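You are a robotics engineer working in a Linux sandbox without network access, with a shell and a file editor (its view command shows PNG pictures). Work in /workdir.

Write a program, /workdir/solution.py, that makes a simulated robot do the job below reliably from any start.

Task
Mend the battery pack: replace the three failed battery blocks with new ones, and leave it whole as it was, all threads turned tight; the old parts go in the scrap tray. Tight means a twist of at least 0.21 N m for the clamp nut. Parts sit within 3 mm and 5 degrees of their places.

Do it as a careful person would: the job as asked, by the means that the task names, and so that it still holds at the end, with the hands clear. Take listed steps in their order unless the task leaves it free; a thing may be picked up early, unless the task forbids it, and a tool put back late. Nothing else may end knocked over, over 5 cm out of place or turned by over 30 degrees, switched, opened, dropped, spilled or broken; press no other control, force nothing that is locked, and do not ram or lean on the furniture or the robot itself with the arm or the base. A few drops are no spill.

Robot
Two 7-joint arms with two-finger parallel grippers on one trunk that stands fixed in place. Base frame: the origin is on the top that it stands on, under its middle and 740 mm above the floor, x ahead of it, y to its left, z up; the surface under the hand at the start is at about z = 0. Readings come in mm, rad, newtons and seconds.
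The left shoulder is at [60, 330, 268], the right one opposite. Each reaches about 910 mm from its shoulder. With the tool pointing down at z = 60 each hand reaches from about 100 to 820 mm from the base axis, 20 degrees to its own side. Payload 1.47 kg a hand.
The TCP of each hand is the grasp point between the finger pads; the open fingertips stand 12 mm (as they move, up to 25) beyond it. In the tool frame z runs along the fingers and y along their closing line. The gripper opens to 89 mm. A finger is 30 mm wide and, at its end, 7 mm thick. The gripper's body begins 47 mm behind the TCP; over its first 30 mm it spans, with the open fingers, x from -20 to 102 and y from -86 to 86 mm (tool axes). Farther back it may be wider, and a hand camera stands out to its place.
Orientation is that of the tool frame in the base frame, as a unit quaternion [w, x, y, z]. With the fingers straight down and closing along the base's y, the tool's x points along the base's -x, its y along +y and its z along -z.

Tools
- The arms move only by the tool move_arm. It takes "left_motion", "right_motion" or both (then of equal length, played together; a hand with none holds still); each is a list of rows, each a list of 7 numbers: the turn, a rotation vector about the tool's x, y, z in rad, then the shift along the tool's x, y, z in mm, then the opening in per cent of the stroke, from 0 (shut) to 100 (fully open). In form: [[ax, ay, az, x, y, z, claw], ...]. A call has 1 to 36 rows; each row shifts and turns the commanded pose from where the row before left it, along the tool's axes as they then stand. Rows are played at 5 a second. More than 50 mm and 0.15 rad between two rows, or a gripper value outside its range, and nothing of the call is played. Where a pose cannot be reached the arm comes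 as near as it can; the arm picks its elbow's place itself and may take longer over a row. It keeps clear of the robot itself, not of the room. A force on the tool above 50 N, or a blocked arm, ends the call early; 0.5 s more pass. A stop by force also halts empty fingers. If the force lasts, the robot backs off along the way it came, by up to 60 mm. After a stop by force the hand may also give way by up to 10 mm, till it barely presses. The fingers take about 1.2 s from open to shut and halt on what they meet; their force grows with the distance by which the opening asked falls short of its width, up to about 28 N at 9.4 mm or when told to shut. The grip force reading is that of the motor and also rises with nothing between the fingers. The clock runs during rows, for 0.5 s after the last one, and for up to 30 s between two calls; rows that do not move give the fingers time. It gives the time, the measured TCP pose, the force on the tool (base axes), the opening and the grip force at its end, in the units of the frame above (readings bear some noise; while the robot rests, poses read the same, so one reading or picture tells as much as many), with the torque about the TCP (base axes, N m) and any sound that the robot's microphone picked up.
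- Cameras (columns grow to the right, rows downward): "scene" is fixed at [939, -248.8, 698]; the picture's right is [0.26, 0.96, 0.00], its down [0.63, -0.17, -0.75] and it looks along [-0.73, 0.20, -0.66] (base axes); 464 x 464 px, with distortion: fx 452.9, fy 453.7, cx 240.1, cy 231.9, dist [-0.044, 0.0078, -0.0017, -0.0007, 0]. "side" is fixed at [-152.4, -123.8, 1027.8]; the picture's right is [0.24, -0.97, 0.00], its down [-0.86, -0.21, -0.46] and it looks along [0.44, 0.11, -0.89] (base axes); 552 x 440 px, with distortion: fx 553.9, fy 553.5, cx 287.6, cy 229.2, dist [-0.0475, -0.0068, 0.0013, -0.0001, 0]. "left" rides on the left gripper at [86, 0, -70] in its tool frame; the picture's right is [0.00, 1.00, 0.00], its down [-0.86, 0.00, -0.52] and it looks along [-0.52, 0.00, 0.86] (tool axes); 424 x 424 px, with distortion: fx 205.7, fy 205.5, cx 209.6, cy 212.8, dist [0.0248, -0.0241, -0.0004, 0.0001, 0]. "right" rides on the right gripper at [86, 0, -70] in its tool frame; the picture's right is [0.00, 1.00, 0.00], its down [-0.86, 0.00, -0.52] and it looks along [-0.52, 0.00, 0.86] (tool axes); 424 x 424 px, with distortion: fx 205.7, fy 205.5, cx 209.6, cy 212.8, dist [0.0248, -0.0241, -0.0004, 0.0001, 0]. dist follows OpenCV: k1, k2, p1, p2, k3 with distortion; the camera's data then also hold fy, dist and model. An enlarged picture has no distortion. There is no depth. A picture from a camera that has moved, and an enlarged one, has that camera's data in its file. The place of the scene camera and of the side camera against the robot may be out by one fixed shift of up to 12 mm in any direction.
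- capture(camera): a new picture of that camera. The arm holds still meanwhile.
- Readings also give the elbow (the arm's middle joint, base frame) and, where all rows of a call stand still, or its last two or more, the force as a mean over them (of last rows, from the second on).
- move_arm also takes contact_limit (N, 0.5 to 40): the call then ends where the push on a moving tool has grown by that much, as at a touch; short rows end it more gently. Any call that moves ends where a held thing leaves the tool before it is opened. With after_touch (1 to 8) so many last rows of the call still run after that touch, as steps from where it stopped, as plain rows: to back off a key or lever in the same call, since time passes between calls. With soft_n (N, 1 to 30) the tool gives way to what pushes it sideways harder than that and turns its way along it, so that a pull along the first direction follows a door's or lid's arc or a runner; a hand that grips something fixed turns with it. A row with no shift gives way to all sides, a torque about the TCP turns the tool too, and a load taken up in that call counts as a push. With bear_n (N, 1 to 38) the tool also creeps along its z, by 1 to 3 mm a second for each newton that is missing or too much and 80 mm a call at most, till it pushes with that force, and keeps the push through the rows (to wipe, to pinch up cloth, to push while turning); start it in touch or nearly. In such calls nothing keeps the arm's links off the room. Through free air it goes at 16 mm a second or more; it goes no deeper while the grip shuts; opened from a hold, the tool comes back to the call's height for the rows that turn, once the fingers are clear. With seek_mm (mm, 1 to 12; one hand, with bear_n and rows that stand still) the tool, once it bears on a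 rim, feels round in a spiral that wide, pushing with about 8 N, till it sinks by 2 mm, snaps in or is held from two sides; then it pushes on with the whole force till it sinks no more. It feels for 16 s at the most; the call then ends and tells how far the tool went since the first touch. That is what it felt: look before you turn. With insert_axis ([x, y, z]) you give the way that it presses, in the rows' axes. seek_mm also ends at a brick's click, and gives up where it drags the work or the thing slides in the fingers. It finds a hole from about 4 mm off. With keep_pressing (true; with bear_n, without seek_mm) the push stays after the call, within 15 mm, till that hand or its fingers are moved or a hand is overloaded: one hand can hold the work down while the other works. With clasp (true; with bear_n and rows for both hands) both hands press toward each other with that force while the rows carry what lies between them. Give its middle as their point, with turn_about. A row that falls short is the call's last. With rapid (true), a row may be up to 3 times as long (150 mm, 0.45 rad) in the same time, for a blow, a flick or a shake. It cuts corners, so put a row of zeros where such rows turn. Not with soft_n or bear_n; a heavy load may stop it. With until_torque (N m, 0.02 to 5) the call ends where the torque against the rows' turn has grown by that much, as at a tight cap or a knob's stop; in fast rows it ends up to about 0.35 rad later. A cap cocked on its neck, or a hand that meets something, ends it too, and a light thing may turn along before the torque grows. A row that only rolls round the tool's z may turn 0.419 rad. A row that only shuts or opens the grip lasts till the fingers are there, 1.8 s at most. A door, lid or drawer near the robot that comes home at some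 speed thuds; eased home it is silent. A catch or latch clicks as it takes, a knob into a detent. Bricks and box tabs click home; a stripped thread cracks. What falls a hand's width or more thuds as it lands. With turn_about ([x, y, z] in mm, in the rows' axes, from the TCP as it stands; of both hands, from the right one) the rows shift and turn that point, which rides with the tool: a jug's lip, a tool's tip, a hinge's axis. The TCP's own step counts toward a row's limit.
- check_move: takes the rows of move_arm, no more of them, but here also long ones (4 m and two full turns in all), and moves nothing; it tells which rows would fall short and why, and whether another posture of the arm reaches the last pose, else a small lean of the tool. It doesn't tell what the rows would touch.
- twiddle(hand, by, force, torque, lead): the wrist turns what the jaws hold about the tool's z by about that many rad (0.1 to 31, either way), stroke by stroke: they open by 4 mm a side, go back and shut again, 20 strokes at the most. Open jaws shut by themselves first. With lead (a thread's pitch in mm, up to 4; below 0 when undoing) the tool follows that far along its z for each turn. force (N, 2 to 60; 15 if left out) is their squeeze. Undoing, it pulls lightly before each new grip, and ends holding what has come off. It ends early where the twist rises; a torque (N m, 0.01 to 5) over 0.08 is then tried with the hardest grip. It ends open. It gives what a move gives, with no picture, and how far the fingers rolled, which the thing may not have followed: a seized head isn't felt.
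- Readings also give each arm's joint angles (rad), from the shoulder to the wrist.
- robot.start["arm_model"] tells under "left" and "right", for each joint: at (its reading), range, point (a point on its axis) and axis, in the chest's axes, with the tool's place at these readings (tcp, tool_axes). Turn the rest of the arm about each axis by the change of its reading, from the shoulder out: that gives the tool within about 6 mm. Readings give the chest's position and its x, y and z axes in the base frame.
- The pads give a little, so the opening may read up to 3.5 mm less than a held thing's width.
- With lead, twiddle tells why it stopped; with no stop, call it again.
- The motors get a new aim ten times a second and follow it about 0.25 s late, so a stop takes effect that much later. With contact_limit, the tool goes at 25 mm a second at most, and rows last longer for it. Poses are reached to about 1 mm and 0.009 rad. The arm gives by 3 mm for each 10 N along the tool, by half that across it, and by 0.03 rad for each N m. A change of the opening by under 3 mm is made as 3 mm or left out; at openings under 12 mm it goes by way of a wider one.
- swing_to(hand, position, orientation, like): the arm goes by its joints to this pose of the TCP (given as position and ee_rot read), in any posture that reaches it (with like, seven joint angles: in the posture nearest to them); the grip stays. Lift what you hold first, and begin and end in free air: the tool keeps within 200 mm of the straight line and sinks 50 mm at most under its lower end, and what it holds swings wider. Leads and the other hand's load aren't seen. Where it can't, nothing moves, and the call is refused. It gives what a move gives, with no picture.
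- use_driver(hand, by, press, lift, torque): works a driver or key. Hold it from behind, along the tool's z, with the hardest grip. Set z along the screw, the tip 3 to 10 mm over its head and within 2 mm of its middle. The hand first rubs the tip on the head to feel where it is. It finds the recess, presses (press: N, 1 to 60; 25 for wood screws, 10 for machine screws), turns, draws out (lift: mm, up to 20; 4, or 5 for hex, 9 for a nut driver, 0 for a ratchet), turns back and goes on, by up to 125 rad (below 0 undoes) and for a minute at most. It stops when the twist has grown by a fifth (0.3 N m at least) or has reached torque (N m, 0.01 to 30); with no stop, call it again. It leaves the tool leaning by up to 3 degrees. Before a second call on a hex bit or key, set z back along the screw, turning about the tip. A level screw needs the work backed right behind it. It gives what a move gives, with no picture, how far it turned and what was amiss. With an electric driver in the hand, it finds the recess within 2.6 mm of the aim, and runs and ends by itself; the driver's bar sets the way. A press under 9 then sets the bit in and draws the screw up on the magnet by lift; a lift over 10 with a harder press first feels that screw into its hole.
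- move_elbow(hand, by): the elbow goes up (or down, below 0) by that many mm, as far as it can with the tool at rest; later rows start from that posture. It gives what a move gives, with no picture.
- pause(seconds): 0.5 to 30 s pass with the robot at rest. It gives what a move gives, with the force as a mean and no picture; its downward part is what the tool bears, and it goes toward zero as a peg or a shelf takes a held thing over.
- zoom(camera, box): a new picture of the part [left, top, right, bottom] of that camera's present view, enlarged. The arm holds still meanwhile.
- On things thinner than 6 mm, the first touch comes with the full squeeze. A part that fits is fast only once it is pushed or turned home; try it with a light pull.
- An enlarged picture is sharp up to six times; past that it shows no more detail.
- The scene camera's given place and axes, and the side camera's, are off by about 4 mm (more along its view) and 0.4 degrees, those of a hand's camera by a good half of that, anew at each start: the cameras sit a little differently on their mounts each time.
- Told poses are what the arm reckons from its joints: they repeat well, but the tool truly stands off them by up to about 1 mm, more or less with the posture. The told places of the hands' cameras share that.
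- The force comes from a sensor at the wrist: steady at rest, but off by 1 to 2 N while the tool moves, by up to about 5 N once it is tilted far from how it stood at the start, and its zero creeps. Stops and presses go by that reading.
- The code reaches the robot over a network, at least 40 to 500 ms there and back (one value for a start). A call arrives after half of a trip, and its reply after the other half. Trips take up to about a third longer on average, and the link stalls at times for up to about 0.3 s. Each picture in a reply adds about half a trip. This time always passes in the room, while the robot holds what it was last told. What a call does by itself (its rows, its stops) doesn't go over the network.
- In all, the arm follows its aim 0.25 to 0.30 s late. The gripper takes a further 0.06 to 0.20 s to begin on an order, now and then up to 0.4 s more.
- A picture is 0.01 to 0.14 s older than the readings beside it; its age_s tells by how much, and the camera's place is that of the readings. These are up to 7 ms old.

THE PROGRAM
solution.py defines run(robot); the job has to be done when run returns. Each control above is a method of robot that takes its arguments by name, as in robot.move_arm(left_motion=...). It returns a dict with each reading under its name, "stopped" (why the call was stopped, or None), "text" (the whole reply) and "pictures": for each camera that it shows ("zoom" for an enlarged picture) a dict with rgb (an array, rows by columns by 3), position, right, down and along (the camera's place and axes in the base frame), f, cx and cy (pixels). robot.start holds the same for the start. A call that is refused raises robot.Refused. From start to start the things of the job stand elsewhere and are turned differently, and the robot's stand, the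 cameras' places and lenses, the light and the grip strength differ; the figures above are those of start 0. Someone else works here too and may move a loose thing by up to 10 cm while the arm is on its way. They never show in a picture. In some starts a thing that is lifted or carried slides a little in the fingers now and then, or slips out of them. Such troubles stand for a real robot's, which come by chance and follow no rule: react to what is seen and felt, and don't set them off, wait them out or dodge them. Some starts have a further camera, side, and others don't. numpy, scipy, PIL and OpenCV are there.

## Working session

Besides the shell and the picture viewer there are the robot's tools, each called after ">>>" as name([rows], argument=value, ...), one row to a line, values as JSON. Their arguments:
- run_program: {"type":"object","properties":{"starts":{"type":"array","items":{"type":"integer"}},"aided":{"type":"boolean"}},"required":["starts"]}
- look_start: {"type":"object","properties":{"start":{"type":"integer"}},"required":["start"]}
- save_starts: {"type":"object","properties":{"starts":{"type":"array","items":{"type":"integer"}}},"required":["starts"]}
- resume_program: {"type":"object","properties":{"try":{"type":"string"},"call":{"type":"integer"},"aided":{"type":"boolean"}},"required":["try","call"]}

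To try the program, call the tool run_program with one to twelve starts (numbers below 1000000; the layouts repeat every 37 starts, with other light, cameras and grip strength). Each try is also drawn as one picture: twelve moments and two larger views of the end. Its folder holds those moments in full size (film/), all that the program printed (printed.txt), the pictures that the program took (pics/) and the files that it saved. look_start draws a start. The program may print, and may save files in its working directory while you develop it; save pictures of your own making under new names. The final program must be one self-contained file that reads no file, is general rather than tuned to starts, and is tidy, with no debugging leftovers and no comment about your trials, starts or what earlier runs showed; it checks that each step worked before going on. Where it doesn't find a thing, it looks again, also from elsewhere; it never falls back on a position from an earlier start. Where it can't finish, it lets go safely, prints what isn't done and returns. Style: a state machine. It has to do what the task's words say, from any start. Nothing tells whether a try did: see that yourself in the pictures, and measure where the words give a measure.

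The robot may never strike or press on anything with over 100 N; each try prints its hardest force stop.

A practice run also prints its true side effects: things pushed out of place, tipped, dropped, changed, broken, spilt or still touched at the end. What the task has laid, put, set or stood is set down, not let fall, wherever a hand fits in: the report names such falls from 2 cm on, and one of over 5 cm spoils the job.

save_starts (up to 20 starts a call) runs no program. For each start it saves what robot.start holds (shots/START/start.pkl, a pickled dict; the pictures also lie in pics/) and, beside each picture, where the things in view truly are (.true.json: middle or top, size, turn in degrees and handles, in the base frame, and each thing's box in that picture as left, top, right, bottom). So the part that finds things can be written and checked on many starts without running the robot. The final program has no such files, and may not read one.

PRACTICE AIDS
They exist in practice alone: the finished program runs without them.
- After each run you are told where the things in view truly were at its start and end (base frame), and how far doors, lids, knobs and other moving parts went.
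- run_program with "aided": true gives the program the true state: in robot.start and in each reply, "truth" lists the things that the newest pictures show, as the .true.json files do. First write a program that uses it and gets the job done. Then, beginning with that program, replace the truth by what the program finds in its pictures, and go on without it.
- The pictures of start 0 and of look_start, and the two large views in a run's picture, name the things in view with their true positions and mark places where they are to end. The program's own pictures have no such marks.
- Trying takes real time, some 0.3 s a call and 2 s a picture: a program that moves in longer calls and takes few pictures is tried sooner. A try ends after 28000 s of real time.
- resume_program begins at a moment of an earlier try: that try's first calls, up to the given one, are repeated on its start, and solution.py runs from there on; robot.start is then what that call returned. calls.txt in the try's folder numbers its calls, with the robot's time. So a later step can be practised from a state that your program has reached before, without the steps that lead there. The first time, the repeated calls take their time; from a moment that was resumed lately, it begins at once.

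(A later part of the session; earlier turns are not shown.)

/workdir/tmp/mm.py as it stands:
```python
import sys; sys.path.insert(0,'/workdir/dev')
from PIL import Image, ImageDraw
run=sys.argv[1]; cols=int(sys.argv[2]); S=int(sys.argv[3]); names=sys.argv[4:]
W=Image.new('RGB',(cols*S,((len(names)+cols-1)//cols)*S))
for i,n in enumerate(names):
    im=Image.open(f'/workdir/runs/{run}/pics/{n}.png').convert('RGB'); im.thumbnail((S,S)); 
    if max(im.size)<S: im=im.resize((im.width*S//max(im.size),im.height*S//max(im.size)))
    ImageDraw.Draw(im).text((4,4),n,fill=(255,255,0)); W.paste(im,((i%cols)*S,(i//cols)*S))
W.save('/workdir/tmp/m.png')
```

```bash
cd /workdir; ls runs/051_start279/pics | grep -c png; ls runs/051_start279/film; awk '$2>780 && $2<1500' runs/051_start279/calls.txt | awk '{printf "%s:%d:%s ", $1,$2,substr($4,1,1) substr($4,6,1)} END{print ""}' | fold -w 220; ls runs/051_start279/pics | grep png | sort -n | sed 's/.png//' | tr '\n' ' ' | cut -c1-3500 | fold -w 220
```

```text
1015
00_0s.png
01_87s.png
02_249s.png
03_491s.png
04_937s.png
05_1291s.png
06_1964s.png
07_2682s.png
08_3301s.png
09_3850s.png
10_4738s.png
11_5425s.png
401:780:c_ 402:783:ma 403:784:z 404:784:c_ 405:787:ma 406:787:z 407:797:me 408:797:c_ 409:798:me 410:803:ma 411:803:z 412:805:ma 413:805:z 414:807:ma 415:808:z 416:810:ma 417:810:c_ 418:815:ma 419:815:cr 420:815:c_ 421:8
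19:ma 422:819:cr 423:819:c_ 424:822:ma 425:823:cr 426:824:me 427:824:c_ 428:827:ma 429:828:cr 430:831:me 431:831:c_ 432:832:ma 433:833:z 434:833:c_ 435:836:ma 436:837:z 437:837:c_ 438:841:ma 439:841:z 440:841:c_ 441:845:
ma 442:845:z 443:854:me 444:854:c_ 445:859:ma 446:859:z 447:861:ma 448:861:z 449:863:ma 450:864:z 451:866:ma 452:866:c_ 453:871:ma 454:871:cr 455:873:me 456:873:c_ 457:876:ma 458:876:cr 459:877:c_ 460:880:ma 461:880:cr 4
62:881:c_ 463:884:ma 464:884:cr 465:887:me 466:887:c_ 467:889:ma 468:889:z 469:890:c_ 470:893:ma 471:893:z 472:894:c_ 473:897:ma 474:897:z 475:898:c_ 476:901:ma 477:901:z 478:909:c_ 479:913:ma 480:914:z 481:915:ma 482:91
5:z 483:918:ma 484:918:z 485:920:ma 486:920:c_ 487:925:ma 488:925:cr 489:925:c_ 490:929:ma 491:929:cr 492:929:c_ 493:933:ma 494:933:cr 495:933:c_ 496:937:ma 497:937:cr 498:940:me 499:940:c_ 500:942:ma 501:942:z 502:942:c
_ 503:946:ma 504:946:z 505:946:c_ 506:950:ma 507:950:z 508:951:c_ 509:954:ma 510:954:z 511:961:c_ 512:966:ma 513:966:z 514:968:ma 515:968:z 516:970:ma 517:970:z 518:972:ma 519:973:c_ 520:977:ma 521:978:cr 522:978:c_ 523:
981:ma 524:981:cr 525:982:c_ 526:985:ma 527:985:cr 528:986:c_ 529:989:ma 530:989:cr 531:992:me 532:992:c_ 533:993:me 534:995:ma 535:995:z 536:996:c_ 537:999:ma 538:999:z 539:1000:c_ 540:1003:ma 541:1003:z 542:1004:c_ 543
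:1007:ma 544:1007:z 545:1015:me 546:1015:c_ 547:1016:me 548:1021:ma 549:1021:z 550:1023:ma 551:1023:z 552:1025:ma 553:1026:z 554:1028:ma 555:1028:c_ 556:1033:ma 557:1033:cr 558:1034:c_ 559:1037:ma 560:1037:cr 561:1038:c_
 562:1041:ma 563:1041:cr 564:1042:c_ 565:1045:ma 566:1045:cr 567:1048:me 568:1048:c_ 569:1050:ma 570:1050:z 571:1051:c_ 572:1054:ma 573:1054:z 574:1055:c_ 575:1058:ma 576:1058:z 577:1059:c_ 578:1062:ma 579:1062:z 580:107
1:me 581:1071:c_ 582:1076:ma 583:1076:z 584:1077:ma 585:1078:z 586:1080:ma 587:1080:z 588:1082:ma 589:1082:c_ 590:1087:ma 591:1087:cr 592:1088:c_ 593:1091:ma 594:1091:cr 595:1092:c_ 596:1095:ma 597:1095:cr 598:1095:c_ 59
9:1099:ma 600:1099:cr 601:1102:me 602:1102:c_ 603:1103:me 604:1105:ma 605:1105:z 606:1106:c_ 607:1109:ma 608:1109:z 609:1110:c_ 610:1113:ma 611:1113:z 612:1114:c_ 613:1117:ma 614:1117:z 615:1125:me 616:1125:c_ 617:1127:m
e 618:1131:ma 619:1132:z 620:1133:ma 621:1133:z 622:1136:ma 623:1136:z 624:1138:ma 625:1138:c_ 626:1143:ma 627:1143:cr 628:1144:c_ 629:1147:ma 630:1147:cr 631:1148:c_ 632:1151:ma 633:1151:cr 634:1152:c_ 635:1155:ma 636:1
155:cr 637:1158:me 638:1158:c_ 639:1160:ma 640:1160:z 641:1161:c_ 642:1164:ma 643:1164:z 644:1165:c_ 645:1168:ma 646:1168:z 647:1169:c_ 648:1172:ma 649:1172:z 650:1181:me 651:1181:c_ 652:1186:ma 653:1186:z 654:1188:ma 65
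5:1188:z 656:1190:ma 657:1190:z 658:1192:ma 659:1193:c_ 660:1197:ma 661:1197:cr 662:1198:c_ 663:1201:ma 664:1202:cr 665:1202:c_ 666:1205:ma 667:1205:cr 668:1206:c_ 669:1209:ma 670:1209:cr 671:1212:me 672:1212:c_ 673:1214
:ma 674:1214:z 675:1215:c_ 676:1218:ma 677:1218:z 678:1219:c_ 679:1222:ma 680:1222:z 681:1223:c_ 682:1226:ma 683:1226:z 684:1233:c_ 685:1238:ma 686:1238:z 687:1240:ma 688:1240:z 689:1242:ma 690:1242:z 691:1244:ma 692:124
5:c_ 693:1250:ma 694:1250:cr 695:1250:c_ 696:1254:ma 697:1254:cr 698:1254:c_ 699:1258:ma 700:1258:cr 701:1258:c_ 702:1262:ma 703:1262:cr 704:1265:me 705:1265:c_ 706:1266:ma 707:1267:z 708:1267:c_ 709:1270:ma 710:1271:z 7
11:1271:c_ 712:1275:ma 713:1275:z 714:1275:c_ 715:1279:ma 716:1279:z 717:1286:c_ 718:1290:ma 719:1291:z 720:1292:ma 721:1292:z 722:1295:ma 723:1295:z 724:1297:ma 725:1297:c_ 726:1302:ma 727:1302:cr 728:1303:c_ 729:1306:m
a 730:1306:cr 731:1307:c_ 732:1310:ma 733:1310:cr 734:1311:c_ 735:1314:ma 736:1314:cr 737:1317:me 738:1317:c_ 739:1318:me 740:1320:ma 741:1320:z 742:1321:c_ 743:1324:ma 744:1324:z 745:1325:c_ 746:1328:ma 747:1328:z 748:1
329:c_ 749:1332:ma 750:1332:z 751:1341:me 752:1341:c_ 753:1342:me 754:1347:ma 755:1347:z 756:1349:ma 757:1349:z 758:1351:ma 759:1351:z 760:1353:ma 761:1354:c_ 762:1358:ma 763:1359:cr 764:1359:c_ 765:1363:ma 766:1363:cr 7
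67:1363:c_ 768:1366:ma 769:1367:cr 770:1367:c_ 771:1370:ma 772:1371:cr 773:1374:me 774:1374:c_ 775:1376:ma 776:1376:z 777:1376:c_ 778:1380:ma 779:1380:z 780:1380:c_ 781:1384:ma 782:1384:z 783:1385:c_ 784:1388:ma 785:1388
:z 786:1396:c_ 787:1401:ma 788:1401:z 789:1403:ma 790:1403:z 791:1405:ma 792:1405:z 793:1407:ma 794:1407:c_ 795:1412:ma 796:1413:cr 797:1413:c_ 798:1416:ma 799:1417:cr 800:1417:c_ 801:1420:ma 802:1420:cr 803:1421:c_ 804:
1424:ma 805:1424:cr 806:1427:me 807:1427:c_ 808:1429:ma 809:1429:z 810:1430:c_ 811:1433:ma 812:1433:z 813:1434:c_ 814:1437:ma 815:1437:z 816:1438:c_ 817:1441:ma 818:1441:z 819:1449:c_ 820:1453:ma 821:1454:z 822:1455:ma 8
23:1455:z 824:1458:ma 825:1458:z 826:1460:ma 827:1460:c_ 828:1465:ma 829:1465:cr 830:1466:c_ 831:1469:ma 832:1469:cr 833:1469:c_ 834:1473:ma 835:1473:cr 836:1473:c_ 837:1477:ma 838:1477:cr 839:1480:me 840:1480:c_ 841:148
2:ma 842:1482:z 843:1482:c_ 844:1485:ma 845:1486:z 846:1486:c_ 847:1489:ma 848:1490:z 849:1490:c_ 850:1493:ma 851:1494:z 
000_left 000_right 000_scene 000_side 002_left 006_right 009_left 012_right 017_zoom 020_zoom 022_zoom 025_zoom 027_zoom 031_zoom 033_zoom 036_zoom 038_zoom 044_zoom 047_zoom 049_zoom 052_zoom 054_zoom 057_zoom 059_zoom 
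062_zoom 064_zoom 066_zoom 070_zoom 125_zoom 131_zoom 182_zoom 187_left 199_left 203_left 216_left 222_right 235_right 238_zoom 244_zoom 249_zoom 250_zoom 253_zoom 259_zoom 265_zoom 266_right 270_zoom 278_zoom 282_zoom 2
83_zoom 287_zoom 290_zoom 295_zoom 299_zoom 302_zoom 305_zoom 310_zoom 314_zoom 317_zoom 320_zoom 325_zoom 331_zoom 335_zoom 339_left 341_left 359_zoom 362_right 364_right 388_zoom 392_left 394_left 419_zoom 422_zoom 424
_zoom 432_right 435_right 438_right 441_right 445_zoom 448_zoom 451_zoom 454_zoom 460_zoom 462_zoom 464_zoom 468_right 471_right 474_right 478_right 482_zoom 485_zoom 489_zoom 492_zoom 496_zoom 498_zoom 500_zoom 504_righ
t 508_right 511_right 514_right 519_zoom 522_zoom 525_zoom 528_zoom 531_zoom 533_zoom 535_zoom 539_right 542_right 545_right 549_right 553_zoom 556_zoom 559_zoom 562_zoom 565_zoom 567_zoom 569_zoom 573_right 576_right 57
9_right 583_right 588_zoom 591_zoom 594_zoom 597_zoom 602_zoom 604_zoom 606_zoom 610_right 613_right 616_right 620_right 624_zoom 627_zoom 630_zoom 633_zoom 637_zoom 639_zoom 641_zoom 645_right 648_right 651_right 655_ri
ght 660_zoom 663_zoom 666_zoom 669_zoom 674_zoom 676_zoom 678_zoom 682_right 685_right 688_right 691_right 696_zoom 699_zoom 702_zoom 705_zoom 709_zoom 711_zoom 713_zoom 717_right 720_right 723_right 726_right 730_zoom 7
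33_zoom 737_zoom 740_zoom 743_zoom 745_zoom 747_zoom 751_right 754_right 757_right 760_right 764_zoom 767_zoom 770_zoom 773_zoom 777_zoom 779_zoom 781_zoom 785_right 788_right 791_right 794_right 799_zoom 802_zoom 805_zo
om 808_zoom 813_zoom 815_zoom 817_zoom 822_right 825_right 828_right 831_right 835_zoom 838_zoom 841_zoom 844_zoom 847_zoom 849_zoom 851_zoom 855_right 858_right 861_right 864_right 868_zoom 872_zoom 875_zoom 878_zoom 88
1_zoom 883_zoom 885_zoom 889_right 892_right 895_right 898_right 902_zoom 905_zoom 908_zoom 911_zoom 914_zoom 916_zoom 919_zoom 923_right 926_right 929_right 932_right 936_zoom 939_zoom 942_zoom 945_zoom 948_zoom 950_zoo
m 952_zoom 956_right 959_right 962_right 965_right 970_zoom 974_zoom 977_zoom 980_zoom 984_zoom 986_zoom 988_zoom 992_right 995_right 998_right 1001_right 1005_zoom 1008_zoom 1011_zoom 1014_zoom 1019_zoom 1021_zoom 1023_
zoom 1028_right 1031_right 1034_right 1038_right 1042_zoom 1045_zoom 1048_zoom 1051_zoom 1055_zoom 1057_zoom 1059_zoom 1063_right 1066_right 1069_right 1072_right 1076_zoom 1079_zoom 1082_zoom 1085_zoom 1090_zoom 1093_zo
om 1095_zoom 1099_right 1102_right 1105_right 1108_right 1113_zoom 1116_zoom 1119_zoom 1122_zoom 1127_zoom 1130_zoom 1132_zoom 1136_right 1139_right 1142_right 1145_right 1149_zoom 1153_zoom 1156_zoom 1159_zoom 1163_zoom
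 1165_zoom 1167_zoom 1171_right 1174_right 1177_right 1180_right 1184_zoom 1188_zoom 1191_zoom 1194_zoom 1198_zoom 1201_zoom 1203_zoom 1207_right 1210_right 1213_right 1219_right 1223_zoom 1226_zoom 1229_zoom 1232_zoom 1
236_zoom 1238_zoom 1240_zoom 1244_right 1247_right 1250_right 1253_right 1257_zoom 1260_zoom 1263_zoom 1266_zoom 1270_zoom 1272_zoom 1274_zoom 1278_right 1281_right 1285_right 1289_right 1293_zoom 1296_zoom 1299_zoom 130
2_zoom 1306_zoom 1308_zoom 1310_zoom 1314_right 1317_right 1320_right 1323_right 1327_zoom 1331_zoom 1334_zoom 1337_zoom 1341_zoom 1343_zoom 1345_zoom 1349_right 1353_right 1356_right 1361_right 1365_
```

View /workdir/runs/051_start279/film.png

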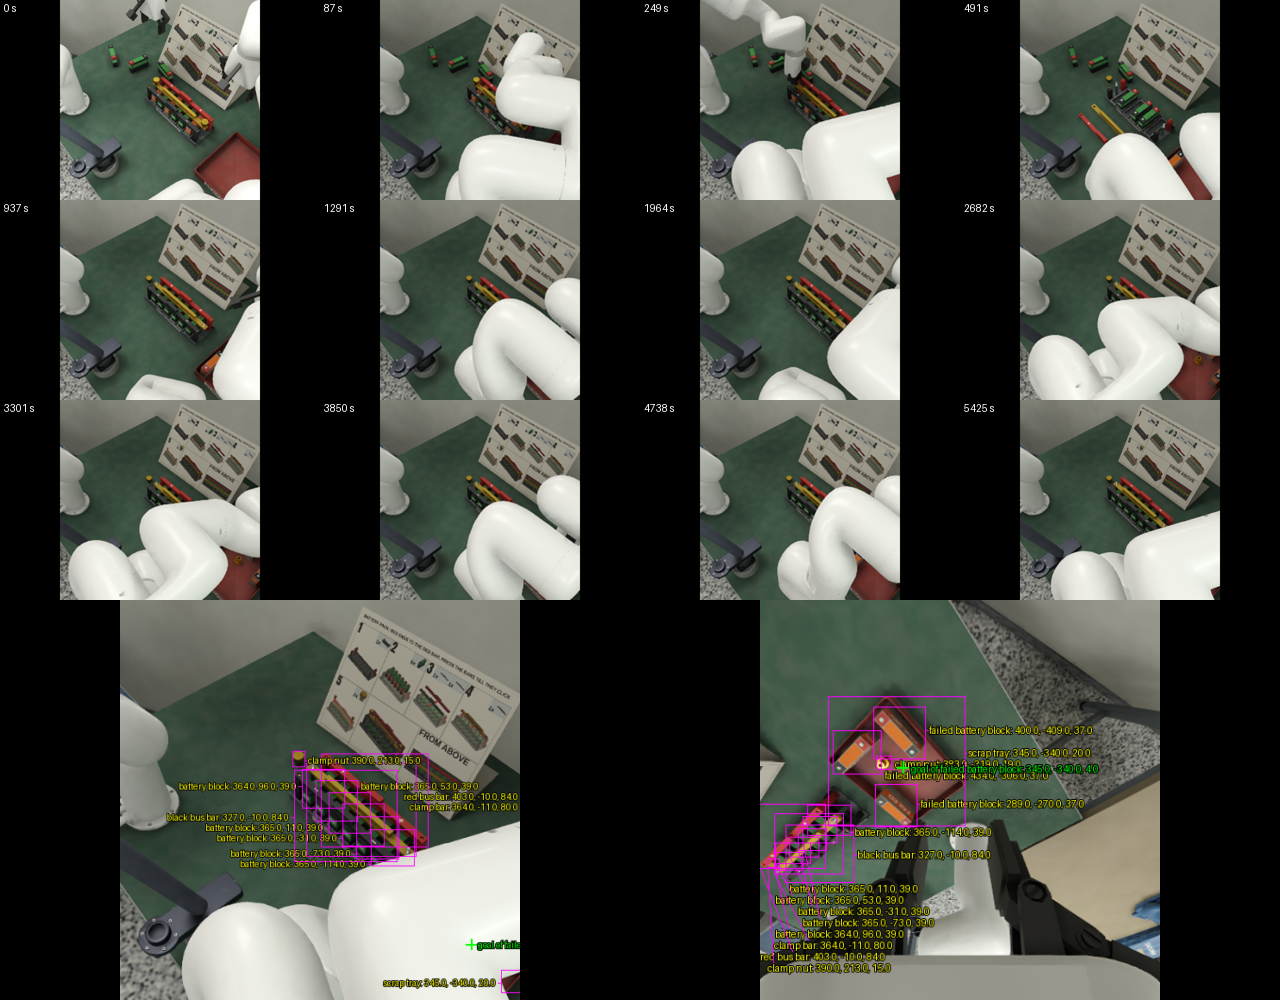

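```bash
cd /workdir && python tmp/mm.py 051_start279 4 360 445_zoom 448_zoom 451_zoom 454_zoom 460_zoom 462_zoom 464_zoom 482_zoom 496_zoom 498_zoom 500_zoom 535_zoom; for n in 460 462 464 496 498 500; do cat runs/051_start279/pics/${n}_zoom.json; echo; done; cat src/c_vision.py
```

```text
{"position": [475.5, -294.8, 144.0], "right": [0.2489, -0.9685, -0.0072], "down": [-0.668, -0.1771, 0.7228], "along": [-0.7013, -0.1751, -0.691], "f": 873.1, "cx": 210.1, "cy": 359.0, "age_s": 0.034}
{"position": [475.4, -295.2, 128.1], "right": [0.2495, -0.9683, -0.0069], "down": [-0.6687, -0.1775, 0.7219], "along": [-0.7003, -0.1755, -0.6919], "f": 824.1, "cx": 214.2, "cy": 290.9, "age_s": 0.025}
{"position": [475.1, -295.3, 96.3], "right": [0.2497, -0.9684, -0.0071], "down": [-0.6689, -0.1777, 0.7219], "along": [-0.7003, -0.1755, -0.692], "f": 733.2, "cx": 215.8, "cy": 159.6, "age_s": 0.023}
{"position": [482.7, -334.6, 142.9], "right": [-0.1493, -0.9888, -0.0045], "down": [-0.6824, 0.0997, 0.7241], "along": [-0.7156, 0.1112, -0.6896], "f": 881.4, "cx": 208.0, "cy": 328.3, "age_s": 0.023}
{"position": [482.5, -334.7, 126.9], "right": [-0.1485, -0.9889, -0.0045], "down": [-0.683, 0.0993, 0.7237], "along": [-0.7151, 0.1106, -0.6902], "f": 839.8, "cx": 206.3, "cy": 268.0, "age_s": 0.037}
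{"position": [482.7, -334.6, 94.6], "right": [-0.1483, -0.9889, -0.0046], "down": [-0.683, 0.0991, 0.7236], "along": [-0.7152, 0.1104, -0.6901], "f": 746.3, "cx": 205.1, "cy": 129.9, "age_s": 0.025}

# ---------------------------------------------------------------- seeing

# Mixes of R, G and B in which a material is brighter than what lies round it.
CHANNELS = {'red': (1, -1, 0), 'yellow': (0, 1, -1), 'green': (-0.5, 1, -0.5), 'white': (0, 0.3, 0.7),
            'orange': (1, 0, -1), 'brass': (1, 0, -0.4), 'hole': (-1, 0, 0), 'black': (1, -1.7, 0.7)}
FAR = 3000.0
WIDE = (6, 3, 1.5, 1)                    # how far edges are looked for, round by round


def materials(rgb):
    """How much each pixel looks like each material, from 0 to 1."""
    r, g, b = np.moveaxis(cv2.GaussianBlur(rgb, (0, 0), 0.6) + 4.0, -1, 0)
    warm, sunny, bright = (r - g) / (r + g), (g - b) / (g + b), (r + g + b) / 3
    leafy = (g - (r + b) / 2) / bright
    plain = ramp(leafy, 0.12, 0.07) * ramp(abs(warm), 0.16, 0.1) * ramp(abs(sunny), 0.16, 0.1)
    table = ramp(leafy, 0.06, 0.12) * ramp(leafy, 0.45, 0.33) * ramp(warm, -0.02, -0.06)
    daylight = np.median(np.r_[bright[(table > 0.5) & (bright > 45)], np.full(2000, 75)])
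    shade = ramp(bright / daylight, 0.56, 0.42) * ramp(warm, 0.1, 0.04)    # dark sides look just like shadows
    glare = ramp(np.minimum(r, g), 215, 240) * ramp(sunny, 0.0, 0.03)
    return {'red': ramp(warm, 0.1, 0.22) * ramp(sunny, 0.19, 0.11),
            'orange': ramp(warm, 0.11, 0.19) * ramp(sunny, 0.1, 0.17),
            'yellow': np.maximum(ramp(sunny, 0.1, 0.22) * ramp(warm, -0.09, -0.03) * ramp(warm, 0.26, 0.16), glare),
            'green': ramp(leafy, 0.3, 0.42) * ramp(warm, -0.05, -0.12),
            'table': table,
            'plain': np.maximum(plain * ramp(bright, 165, 125), shade),
            'pale': np.maximum(plain, shade),
            'any': np.ones_like(plain),
            'white': plain * ramp(bright, 95, 125)}


class View:
    """A picture, freed of distortion, with its camera's place and the solids that hide parts of the scene in it."""

    def __init__(self, picture, mount=np.eye(4), cover=()):
        f, cx, cy = picture['f'], picture['cx'], picture['cy']
        self.lens = np.array([[f, 0, cx], [0, picture.get('fy', f), cy], [0, 0, 1.0]])
        rgb, bends = np.float32(picture['rgb']), np.array(picture.get('dist', [0.0] * 5), float)
        self.rgb = cv2.undistort(rgb, self.lens, bends)
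        self.open = np.float32(cv2.undistort(np.ones(rgb.shape[:2], np.float32), self.lens, bends) > 0.99)
        self.told = np.eye(4)
        self.told[:3, :3] = Rotation.from_matrix(np.c_[picture['right'], picture['down'], picture['along']]).as_matrix()
        self.told[:3, 3] = picture['position']
        self.camera = self.told @ mount
        self.depth = np.full(self.open.shape, FAR, np.float32)
        self.layers = {}
        for solid in cover:
            corners = self.project(solid)[0].clip(-5000, 5000).round().astype(np.int32)
            cv2.fillConvexPoly(self.open, cv2.convexHull(corners), 0)

    def project(self, points, camera=None):
        """Pixels of points in the base frame, and the mm that a pixel spans at each."""
        local = apply(inv(self.camera if camera is None else camera), points)
        depth = np.maximum(local[..., 2], 5.0)
        return self.lens[:2, 2] + self.lens.diagonal()[:2] * local[..., :2] / depth[..., None], depth / self.lens[0, 0]

    def layer(self, name):
        if name not in self.layers:
            self.layers[name] = cv2.GaussianBlur(self.rgb @ np.float32(CHANNELS[name]), (0, 0), 0.9)
        return self.layers[name]

    @cached_property
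    def looks(self):
        return materials(self.rgb)

    @staticmethod
    def sample(image, pixels):
        pixels = pixels.astype(np.float32)
        return cv2.remap(image, pixels[..., 0], pixels[..., 1], cv2.INTER_LINEAR, borderValue=0)

    def expect(self, things, table):
        """Takes in what is known to be there: things as (model, pose), and the table top's limits in x and y.

        That gives the depth of each pixel, and how well the known scene explains its colour.
        """
        (height, width), eye = self.open.shape, self.camera[:3, 3]
        rays = np.stack(np.broadcast_arrays(np.arange(0.5, width, 2), np.arange(0.5, height, 2)[:, None], 1), -1)
        rays = rays @ (self.camera[:3, :3] @ inv(self.lens)).T
        depth = eye[2] / np.maximum(-rays[..., 2], eye[2] / FAR)
        hits = eye[:2] + depth[..., None] * rays[..., :2]
        shown = np.where(((hits > table[0]) & (hits < table[1])).all(-1), 0, MATERIALS.index('any'))
        for model, T in things:
            pixels = (self.project(apply(T, model.corners))[0] / 2).clip(0, width).astype(int)
            window = tuple(slice(low, high + 2) for low, high in zip(pixels.min(0), pixels.max(0)))[::-1]
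            near, material = model.cast(apply(inv(T), eye), rays[window] @ T[:3, :3])
            shown[window] = np.where(near < depth[window], material, shown[window])
            depth[window] = np.minimum(near, depth[window])
        self.depth, shown = (cv2.resize(np.float32(image), (width, height), interpolation=cv2.INTER_NEAREST)
                             for image in (depth, shown))
        doubt = np.ones((2 * int(1 + 2 * self.lens[0, 0] / eye[2]) + 1,) * 2)
        self.known = np.max([cv2.dilate(np.uint8(shown == k), doubt) * self.looks[name]
                             for k, name in enumerate(MATERIALS)], 0)
        self.clear = self.depth * self.open * (shown != MATERIALS.index('any'))
        self.clear[[0, -1]] = self.clear[:, [0, -1]] = 0
        self.gains = np.stack([self.looks[name] - self.known for name in MATERIALS])
        return self


def mosaic(views, names, points):
    """The materials at a grid of points, as a mean over the views that show them, and where any does."""
    sums, total = {name: 0.0 for name in names}, 0.0
    for view in views:
        pixels, size = view.project(points)
        weight = view.sample(view.open, pixels) / np.float32(size) ** 2
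        total = total + weight
        for name in names:
            sums[name] = sums[name] + weight * view.sample(view.looks[name], pixels)
    return {name: sums[name] / np.maximum(total, 1e-6) for name in names}, np.float32(total > 1e-3)


def detect(views, model, centre, half, step, count=1, yaws=None):
    """The likeliest upright poses of a model in a window of the table and of yaws, as (score, pose), best first."""
    reach = max(np.hypot(abs(x) + a / 2, abs(y) + b / 2) for _, x, y, a, b, _ in model.pattern)
    points = grid(centre, np.add(half, reach), step, model.face)
    maps, seen = mosaic(views, {p[0] for p in model.pattern}, points)
    offsets = grid((0, 0), (reach, reach), step, 0)
    best, best_yaw = np.full(seen.shape, -9.0), np.zeros(seen.shape)
    for yaw in np.arange(*yaws or (0, model.period), min(10.0, np.degrees(7 / reach))):
        local = offsets @ pose(yaw=yaw)[:3, :3]
        score = 0.0
        for name, x, y, a, b, weight in model.pattern:
            inside = np.float32(ramp(a / 2 - abs(local[..., 0] - x), -step / 2, step / 2)
                                * ramp(b / 2 - abs(local[..., 1] - y), -step / 2, step / 2))
            inside /= inside.sum()
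            shown = cv2.filter2D(seen, -1, inside, borderType=cv2.BORDER_CONSTANT)
            found = cv2.filter2D(maps[name], -1, inside, borderType=cv2.BORDER_CONSTANT)
            score = score + weight * found / (0.3 + 0.7 * shown)
        best_yaw[score > best] = yaw
        best = np.maximum(best, score)
    best[(abs(points[..., :2] - centre) > half).any(-1)] = -9.0
    hits = []
    for _ in range(count):
        at = np.unravel_index(best.argmax(), best.shape)
        T = pose(*points[at][:2], 0, best_yaw[at])
        hits.append((best[at], T))
        best[(abs(apply(inv(T), points)[..., :2]) < model.half[:2] * 1.6).all(-1)] = -9.0
    return hits


def find_edges(view, camera, model, T, span):
    """Looks for the outline of each mark within span mm of where the pose T puts it.

    Gives a row for each point of it in view: the model's point, the pixel found, the normal in mm a pixel,
    the weight (0 where no edge shows) and the point's share of its mark.
    """
    found = []
    for channel, points in model.marks:
        pixels = view.project(apply(T, points), camera)[0]
        start = cv2.convexHull(pixels.astype(np.float32), returnPoints=False)[:, 0]
        start, end = (start, np.roll(start, -1)) if len(points) > 2 else np.array([[0], [1]])
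        side = pixels[end] - pixels[start]
        length = np.linalg.norm(side, axis=1) + 1e-9
        number = int(np.clip(length.sum() / 3, 8, 80))
        due = np.sqrt(np.linalg.norm(points[end] - points[start], axis=1))   # short sides get more than their share
        way = (np.arange(number) + 0.5) / number * due.sum()
        k = np.searchsorted(np.cumsum(due), way)
        share = 1 - (np.cumsum(due)[k] - way) / due[k]
        local = points[start[k]] + share[:, None] * (points[end[k]] - points[start[k]])
        at, size = view.project(apply(T, local), camera)
        normal = np.c_[side[k, 1], -side[k, 0]] / length[k, None]
        limit = np.maximum(span / size, 2.5)
        steps = np.linspace(-1, 1, 41) * limit[:, None]
        line = at[:, None] + steps[..., None] * normal[:, None]
        usable = view.sample(view.open, at[:, None] + np.array([[-3], [0], [3]]) * normal[:, None]).min(1) > 0.99
        usable &= view.sample(view.depth, at[None])[0] > size * view.lens[0, 0] - 6
        layer = view.layer(channel)
        fall = view.sample(layer, line - normal[:, None]) - view.sample(layer, line + normal[:, None])
        fall *= view.sample(view.open, line) > 0.99
        peak = (fall * (1 - 0.5 * np.linspace(-1, 1, 41) ** 2)).argmax(1)
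        near = abs(steps - steps[np.arange(number), peak, None]) < np.maximum(2.0, limit / 19)[:, None]
        top = (fall * near).max(1)
        mass = near * np.maximum(fall - 0.6 * top[:, None], 0) + 1e-9
        shift = (mass * steps).sum(1) / mass.sum(1)
        good = (top > 7) & (peak > 0) & (peak < 40)
        weight = good * np.sqrt(8 / number) * ramp(top, 0, 25) / (0.15 + 0.3 * size)
        found.append(np.c_[local, at + shift[:, None] * normal, normal * size[:, None], weight,
                           np.full(number, 1 / number)][usable])
    return np.vstack(found)


def fit(views, model, T, spread, spans=WIDE, mount_spread=()):
    """Fits a pose to the outlines in the views; spread is how far each of its six freedoms may be off.

    With mount_spread the error in the camera's mount is fitted too. Gives the pose, the mount's correction and
    a quality: the share of the outline that was found where they put it, in the direction where it is least.
    """
    spread = np.r_[spread, mount_spread]
    x, unit, pivot = np.zeros(len(spread)), np.eye(len(spread)), pose(z=model.face)

    def unpack(x):
        values = np.r_[x * spread, np.zeros(6)]
        return T @ pivot @ twist(values[:6]) @ inv(pivot), twist(values[6:12])

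    def misses(x):
        thing, mount = unpack(x)
        pixels = np.vstack([view.project(apply(thing, e[:, :3]), view.camera @ mount)[0]
                            for view, e in zip(views, edges)])
        return ((pixels - every[:, 3:5]) * every[:, 5:7]).sum(1)

    for span in spans:
        thing, mount = unpack(x)
        edges = [find_edges(view, view.camera @ mount, model, thing, span) for view in views]
        every = np.vstack(edges)
        miss = misses(x)
        slope = np.stack([(misses(x + 0.01 * e) - miss) / 0.01 for e in unit], 1)
        step = np.zeros(len(x))
        for soft in np.geomspace(span, span / 4, 10):
            weight = every[:, 7] ** 2 / (1 + ((miss + slope @ step) / soft) ** 2) ** 2
            step = -np.linalg.solve(slope.T * weight @ slope + unit, slope.T * weight @ miss + x)
        x = x + step
    size = np.linalg.norm(every[:, 5:7], axis=1)
    normal = every[:, 5:7] / size[:, None]
    agree = (every[:, 7] > 0) & (abs(misses(x)) < 0.5 + 0.6 * size)
    shown, found = (normal.T * weight @ normal for weight in (every[:, 8], every[:, 8] * agree))
    return (*unpack(x), np.linalg.eigvals(np.linalg.solve(shown + 0.03 * np.eye(2), found)).real.min())


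def weigh(views, skin, poses, gains=True):
    """For each pose: the sum, over the pixels that the skin would cover, of how much better it explains them than
    the known scene does (or without gains, of how well it does), and their number."""
    points = np.float32(np.c_[skin[:, :3], np.ones(len(skin))].T)
    planes = np.float32(np.c_[skin[:, 3:6], -(skin[:, :3] * skin[:, 3:6]).sum(1)].T)
    total, area, backward = 0.0, 0.0, inv(poses)
    for view in views:
        height, width = view.clear.shape
        u, v, depth = np.moveaxis(np.float32(view.lens @ inv(view.camera)[:3] @ poses) @ points, 1, 0)
        depth = np.maximum(depth, 20)
        at = np.int32(v / depth + 0.5).clip(0, height - 1) * width + np.int32(u / depth + 0.5).clip(0, width - 1)
        weight = np.maximum(np.float32(backward @ view.camera[:, 3]) @ planes, 0) / (depth * depth * depth)
        weight *= depth < view.clear.take(at) + 3
        gain = view.gains.take(at + np.int32(skin[:, 6]) * height * width)
        total = total + (weight * (gain if gains else gain + view.known.take(at))).sum(1)
        area = area + weight.sum(1)
    return total, area + 1e-9


def refine(views, model, poses, stages, level):
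    """Improves poses by random trials, and gives them best first. Level ones only slide and turn on the table.

    Each stage is (poses kept, points of skin, rounds, step in mm). Poses under the table or above it are less likely.
    """
    random, middle, brood = np.random.default_rng(1), pose(*model.centre), 8
    scale = np.r_[1, 1, 1, 80 / np.linalg.norm(model.half * (1 - np.eye(3)), axis=1)]

    def score(trials):
        lowest = (trials[:, 2, :3] @ skin[:, :3].T).min(1) + trials[:, 2, 3]
        gain, area = weigh(views, skin, trials)
        return gain + area * (0.03 * np.minimum(lowest + 1, 0) - 0.06 * ramp(lowest, 2, 14))

    for keep, count, rounds, step in stages:
        skin = model.skin[:count]
        scores = score(poses)
        best = np.argsort(-scores)[:keep]
        poses, scores = poses[best], scores[best]
        for _ in range(rounds):
            shape = len(poses), brood, 6
            moves = step * scale * random.normal(size=shape) * random.choice((0, 0, 0.4, 1), shape)
            if level:
                upward = poses[:, 2, :3, None] * poses[:, 2, None, :3]
                moves = np.concatenate([moves[..., :3] @ (np.eye(3) - upward), moves[..., 3:] @ upward], -1)
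            trials = poses[:, None] @ middle @ twist(moves) @ inv(middle)
            tried = score(trials.reshape(-1, 4, 4)).reshape(-1, brood)
            better = tried.max(1) > scores
            poses[better], scores[better] = trials[better, tried.argmax(1)[better]], tried.max(1)[better]
    return poses[np.argsort(-scores)]


def locate(views, model, places, level=False):
    """The pose in which a model, near some of the places, best explains what the known scene leaves unexplained."""
    random = np.random.default_rng(2)
    votes, voters = np.zeros(len(places)), np.full(len(places), 0.7)
    for view in views:
        pixels, size = view.project(places)
        at = tuple(pixels.round().astype(int).clip(0, np.array(view.clear.shape[::-1]) - 1).T[::-1])
        seen = size * view.lens[0, 0] < view.clear[at]
        votes += seen * view.gains[np.unique(model.skin[:, 6]).astype(int)].max(0)[at]
        voters += seen
    likely = np.maximum(votes / voters, 0) ** 3 + 1e-9
    start, end = places[random.choice(len(places), (2, 6000), p=likely / likely.sum())]
    along = end - start + random.normal(size=start.shape)
    close = np.linalg.norm(along, axis=1, keepdims=True) < 2 * model.half.max()
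    angles = np.c_[np.arctan2(along[:, 1], along[:, 0]), np.arctan2(-along[:, 2], np.hypot(along[:, 0], along[:, 1])),
                   random.integers(4, size=len(along)) * np.pi / 2]
    seeds = np.c_[start + close * along / 2, angles]
    if level:
        seeds[:, 2], angles = model.centre[2], angles * (1, 0, 0)
    seeds[:, 3:] = Rotation.from_euler('ZYX', angles).as_rotvec(degrees=True)
    poses = refine(views, model, twist(seeds) @ pose(*-model.centre), ((200, 120, 6, 14), (30, 300, 12, 6)), level)
    flips = Rotation.create_group('C4' if level else 'O').as_rotvec(degrees=True)
    flips = pose(*model.centre) @ twist(np.c_[0 * flips, flips]) @ pose(*-model.centre)
    for count, stages in ((3, ((40, 600, 10, 4), (6, 1500, 12, 2))), (1, ((8, 3000, 10, 2), (3, None, 12, 0.8)))):
        poses = refine(views, model, (poses[:count, None] @ flips).reshape(-1, 4, 4), stages, level)
    return poses[0]


def lay_flat(views, model, T, floor):
    """A pose near T in which a model lies on a floor by itself, unless T explains the views much better."""
    poses = model.flattened(T, floor)
    if not len(poses):
        return T
    flat = refine(views, model, poses, ((8, 2000, 14, 3), (3, None, 10, 1)), True)[0]
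    gains = weigh(views, model.skin, np.array([flat, T]))[0]
    return flat if gains[0] > 0.82 * gains[1] else T


def likeness(views, model, T):
    """How well the pixels that a model would cover at a pose match it, and how much better than the known scene."""
    (match, area), (gain, _) = (weigh(views, model.skin, T[None], gains) for gains in (False, True))
    return (match / area)[0], (gain / area)[0]


def seek(views, model, centre, halves, level):
    """The likeliest pose of a model in windows of several sizes round a centre; None if the views show it in none."""
    best, most = None, 0.8 * model.half[:2].prod() / 300 ** 2
    for half in halves if views else ():
        places = np.vstack([grid(centre, np.broadcast_to(half, 2), 6, z).reshape(-1, 3) for z in range(6, 125, 10)])
        T = locate(views, model, places, level)
        (match, gain), total = likeness(views, model, T), weigh(views, model.skin, T[None])[0][0]
        if match > (0.4 if level else 0.54) and gain > 0.15 and total > most:
            best, most = T, total
    return best
```

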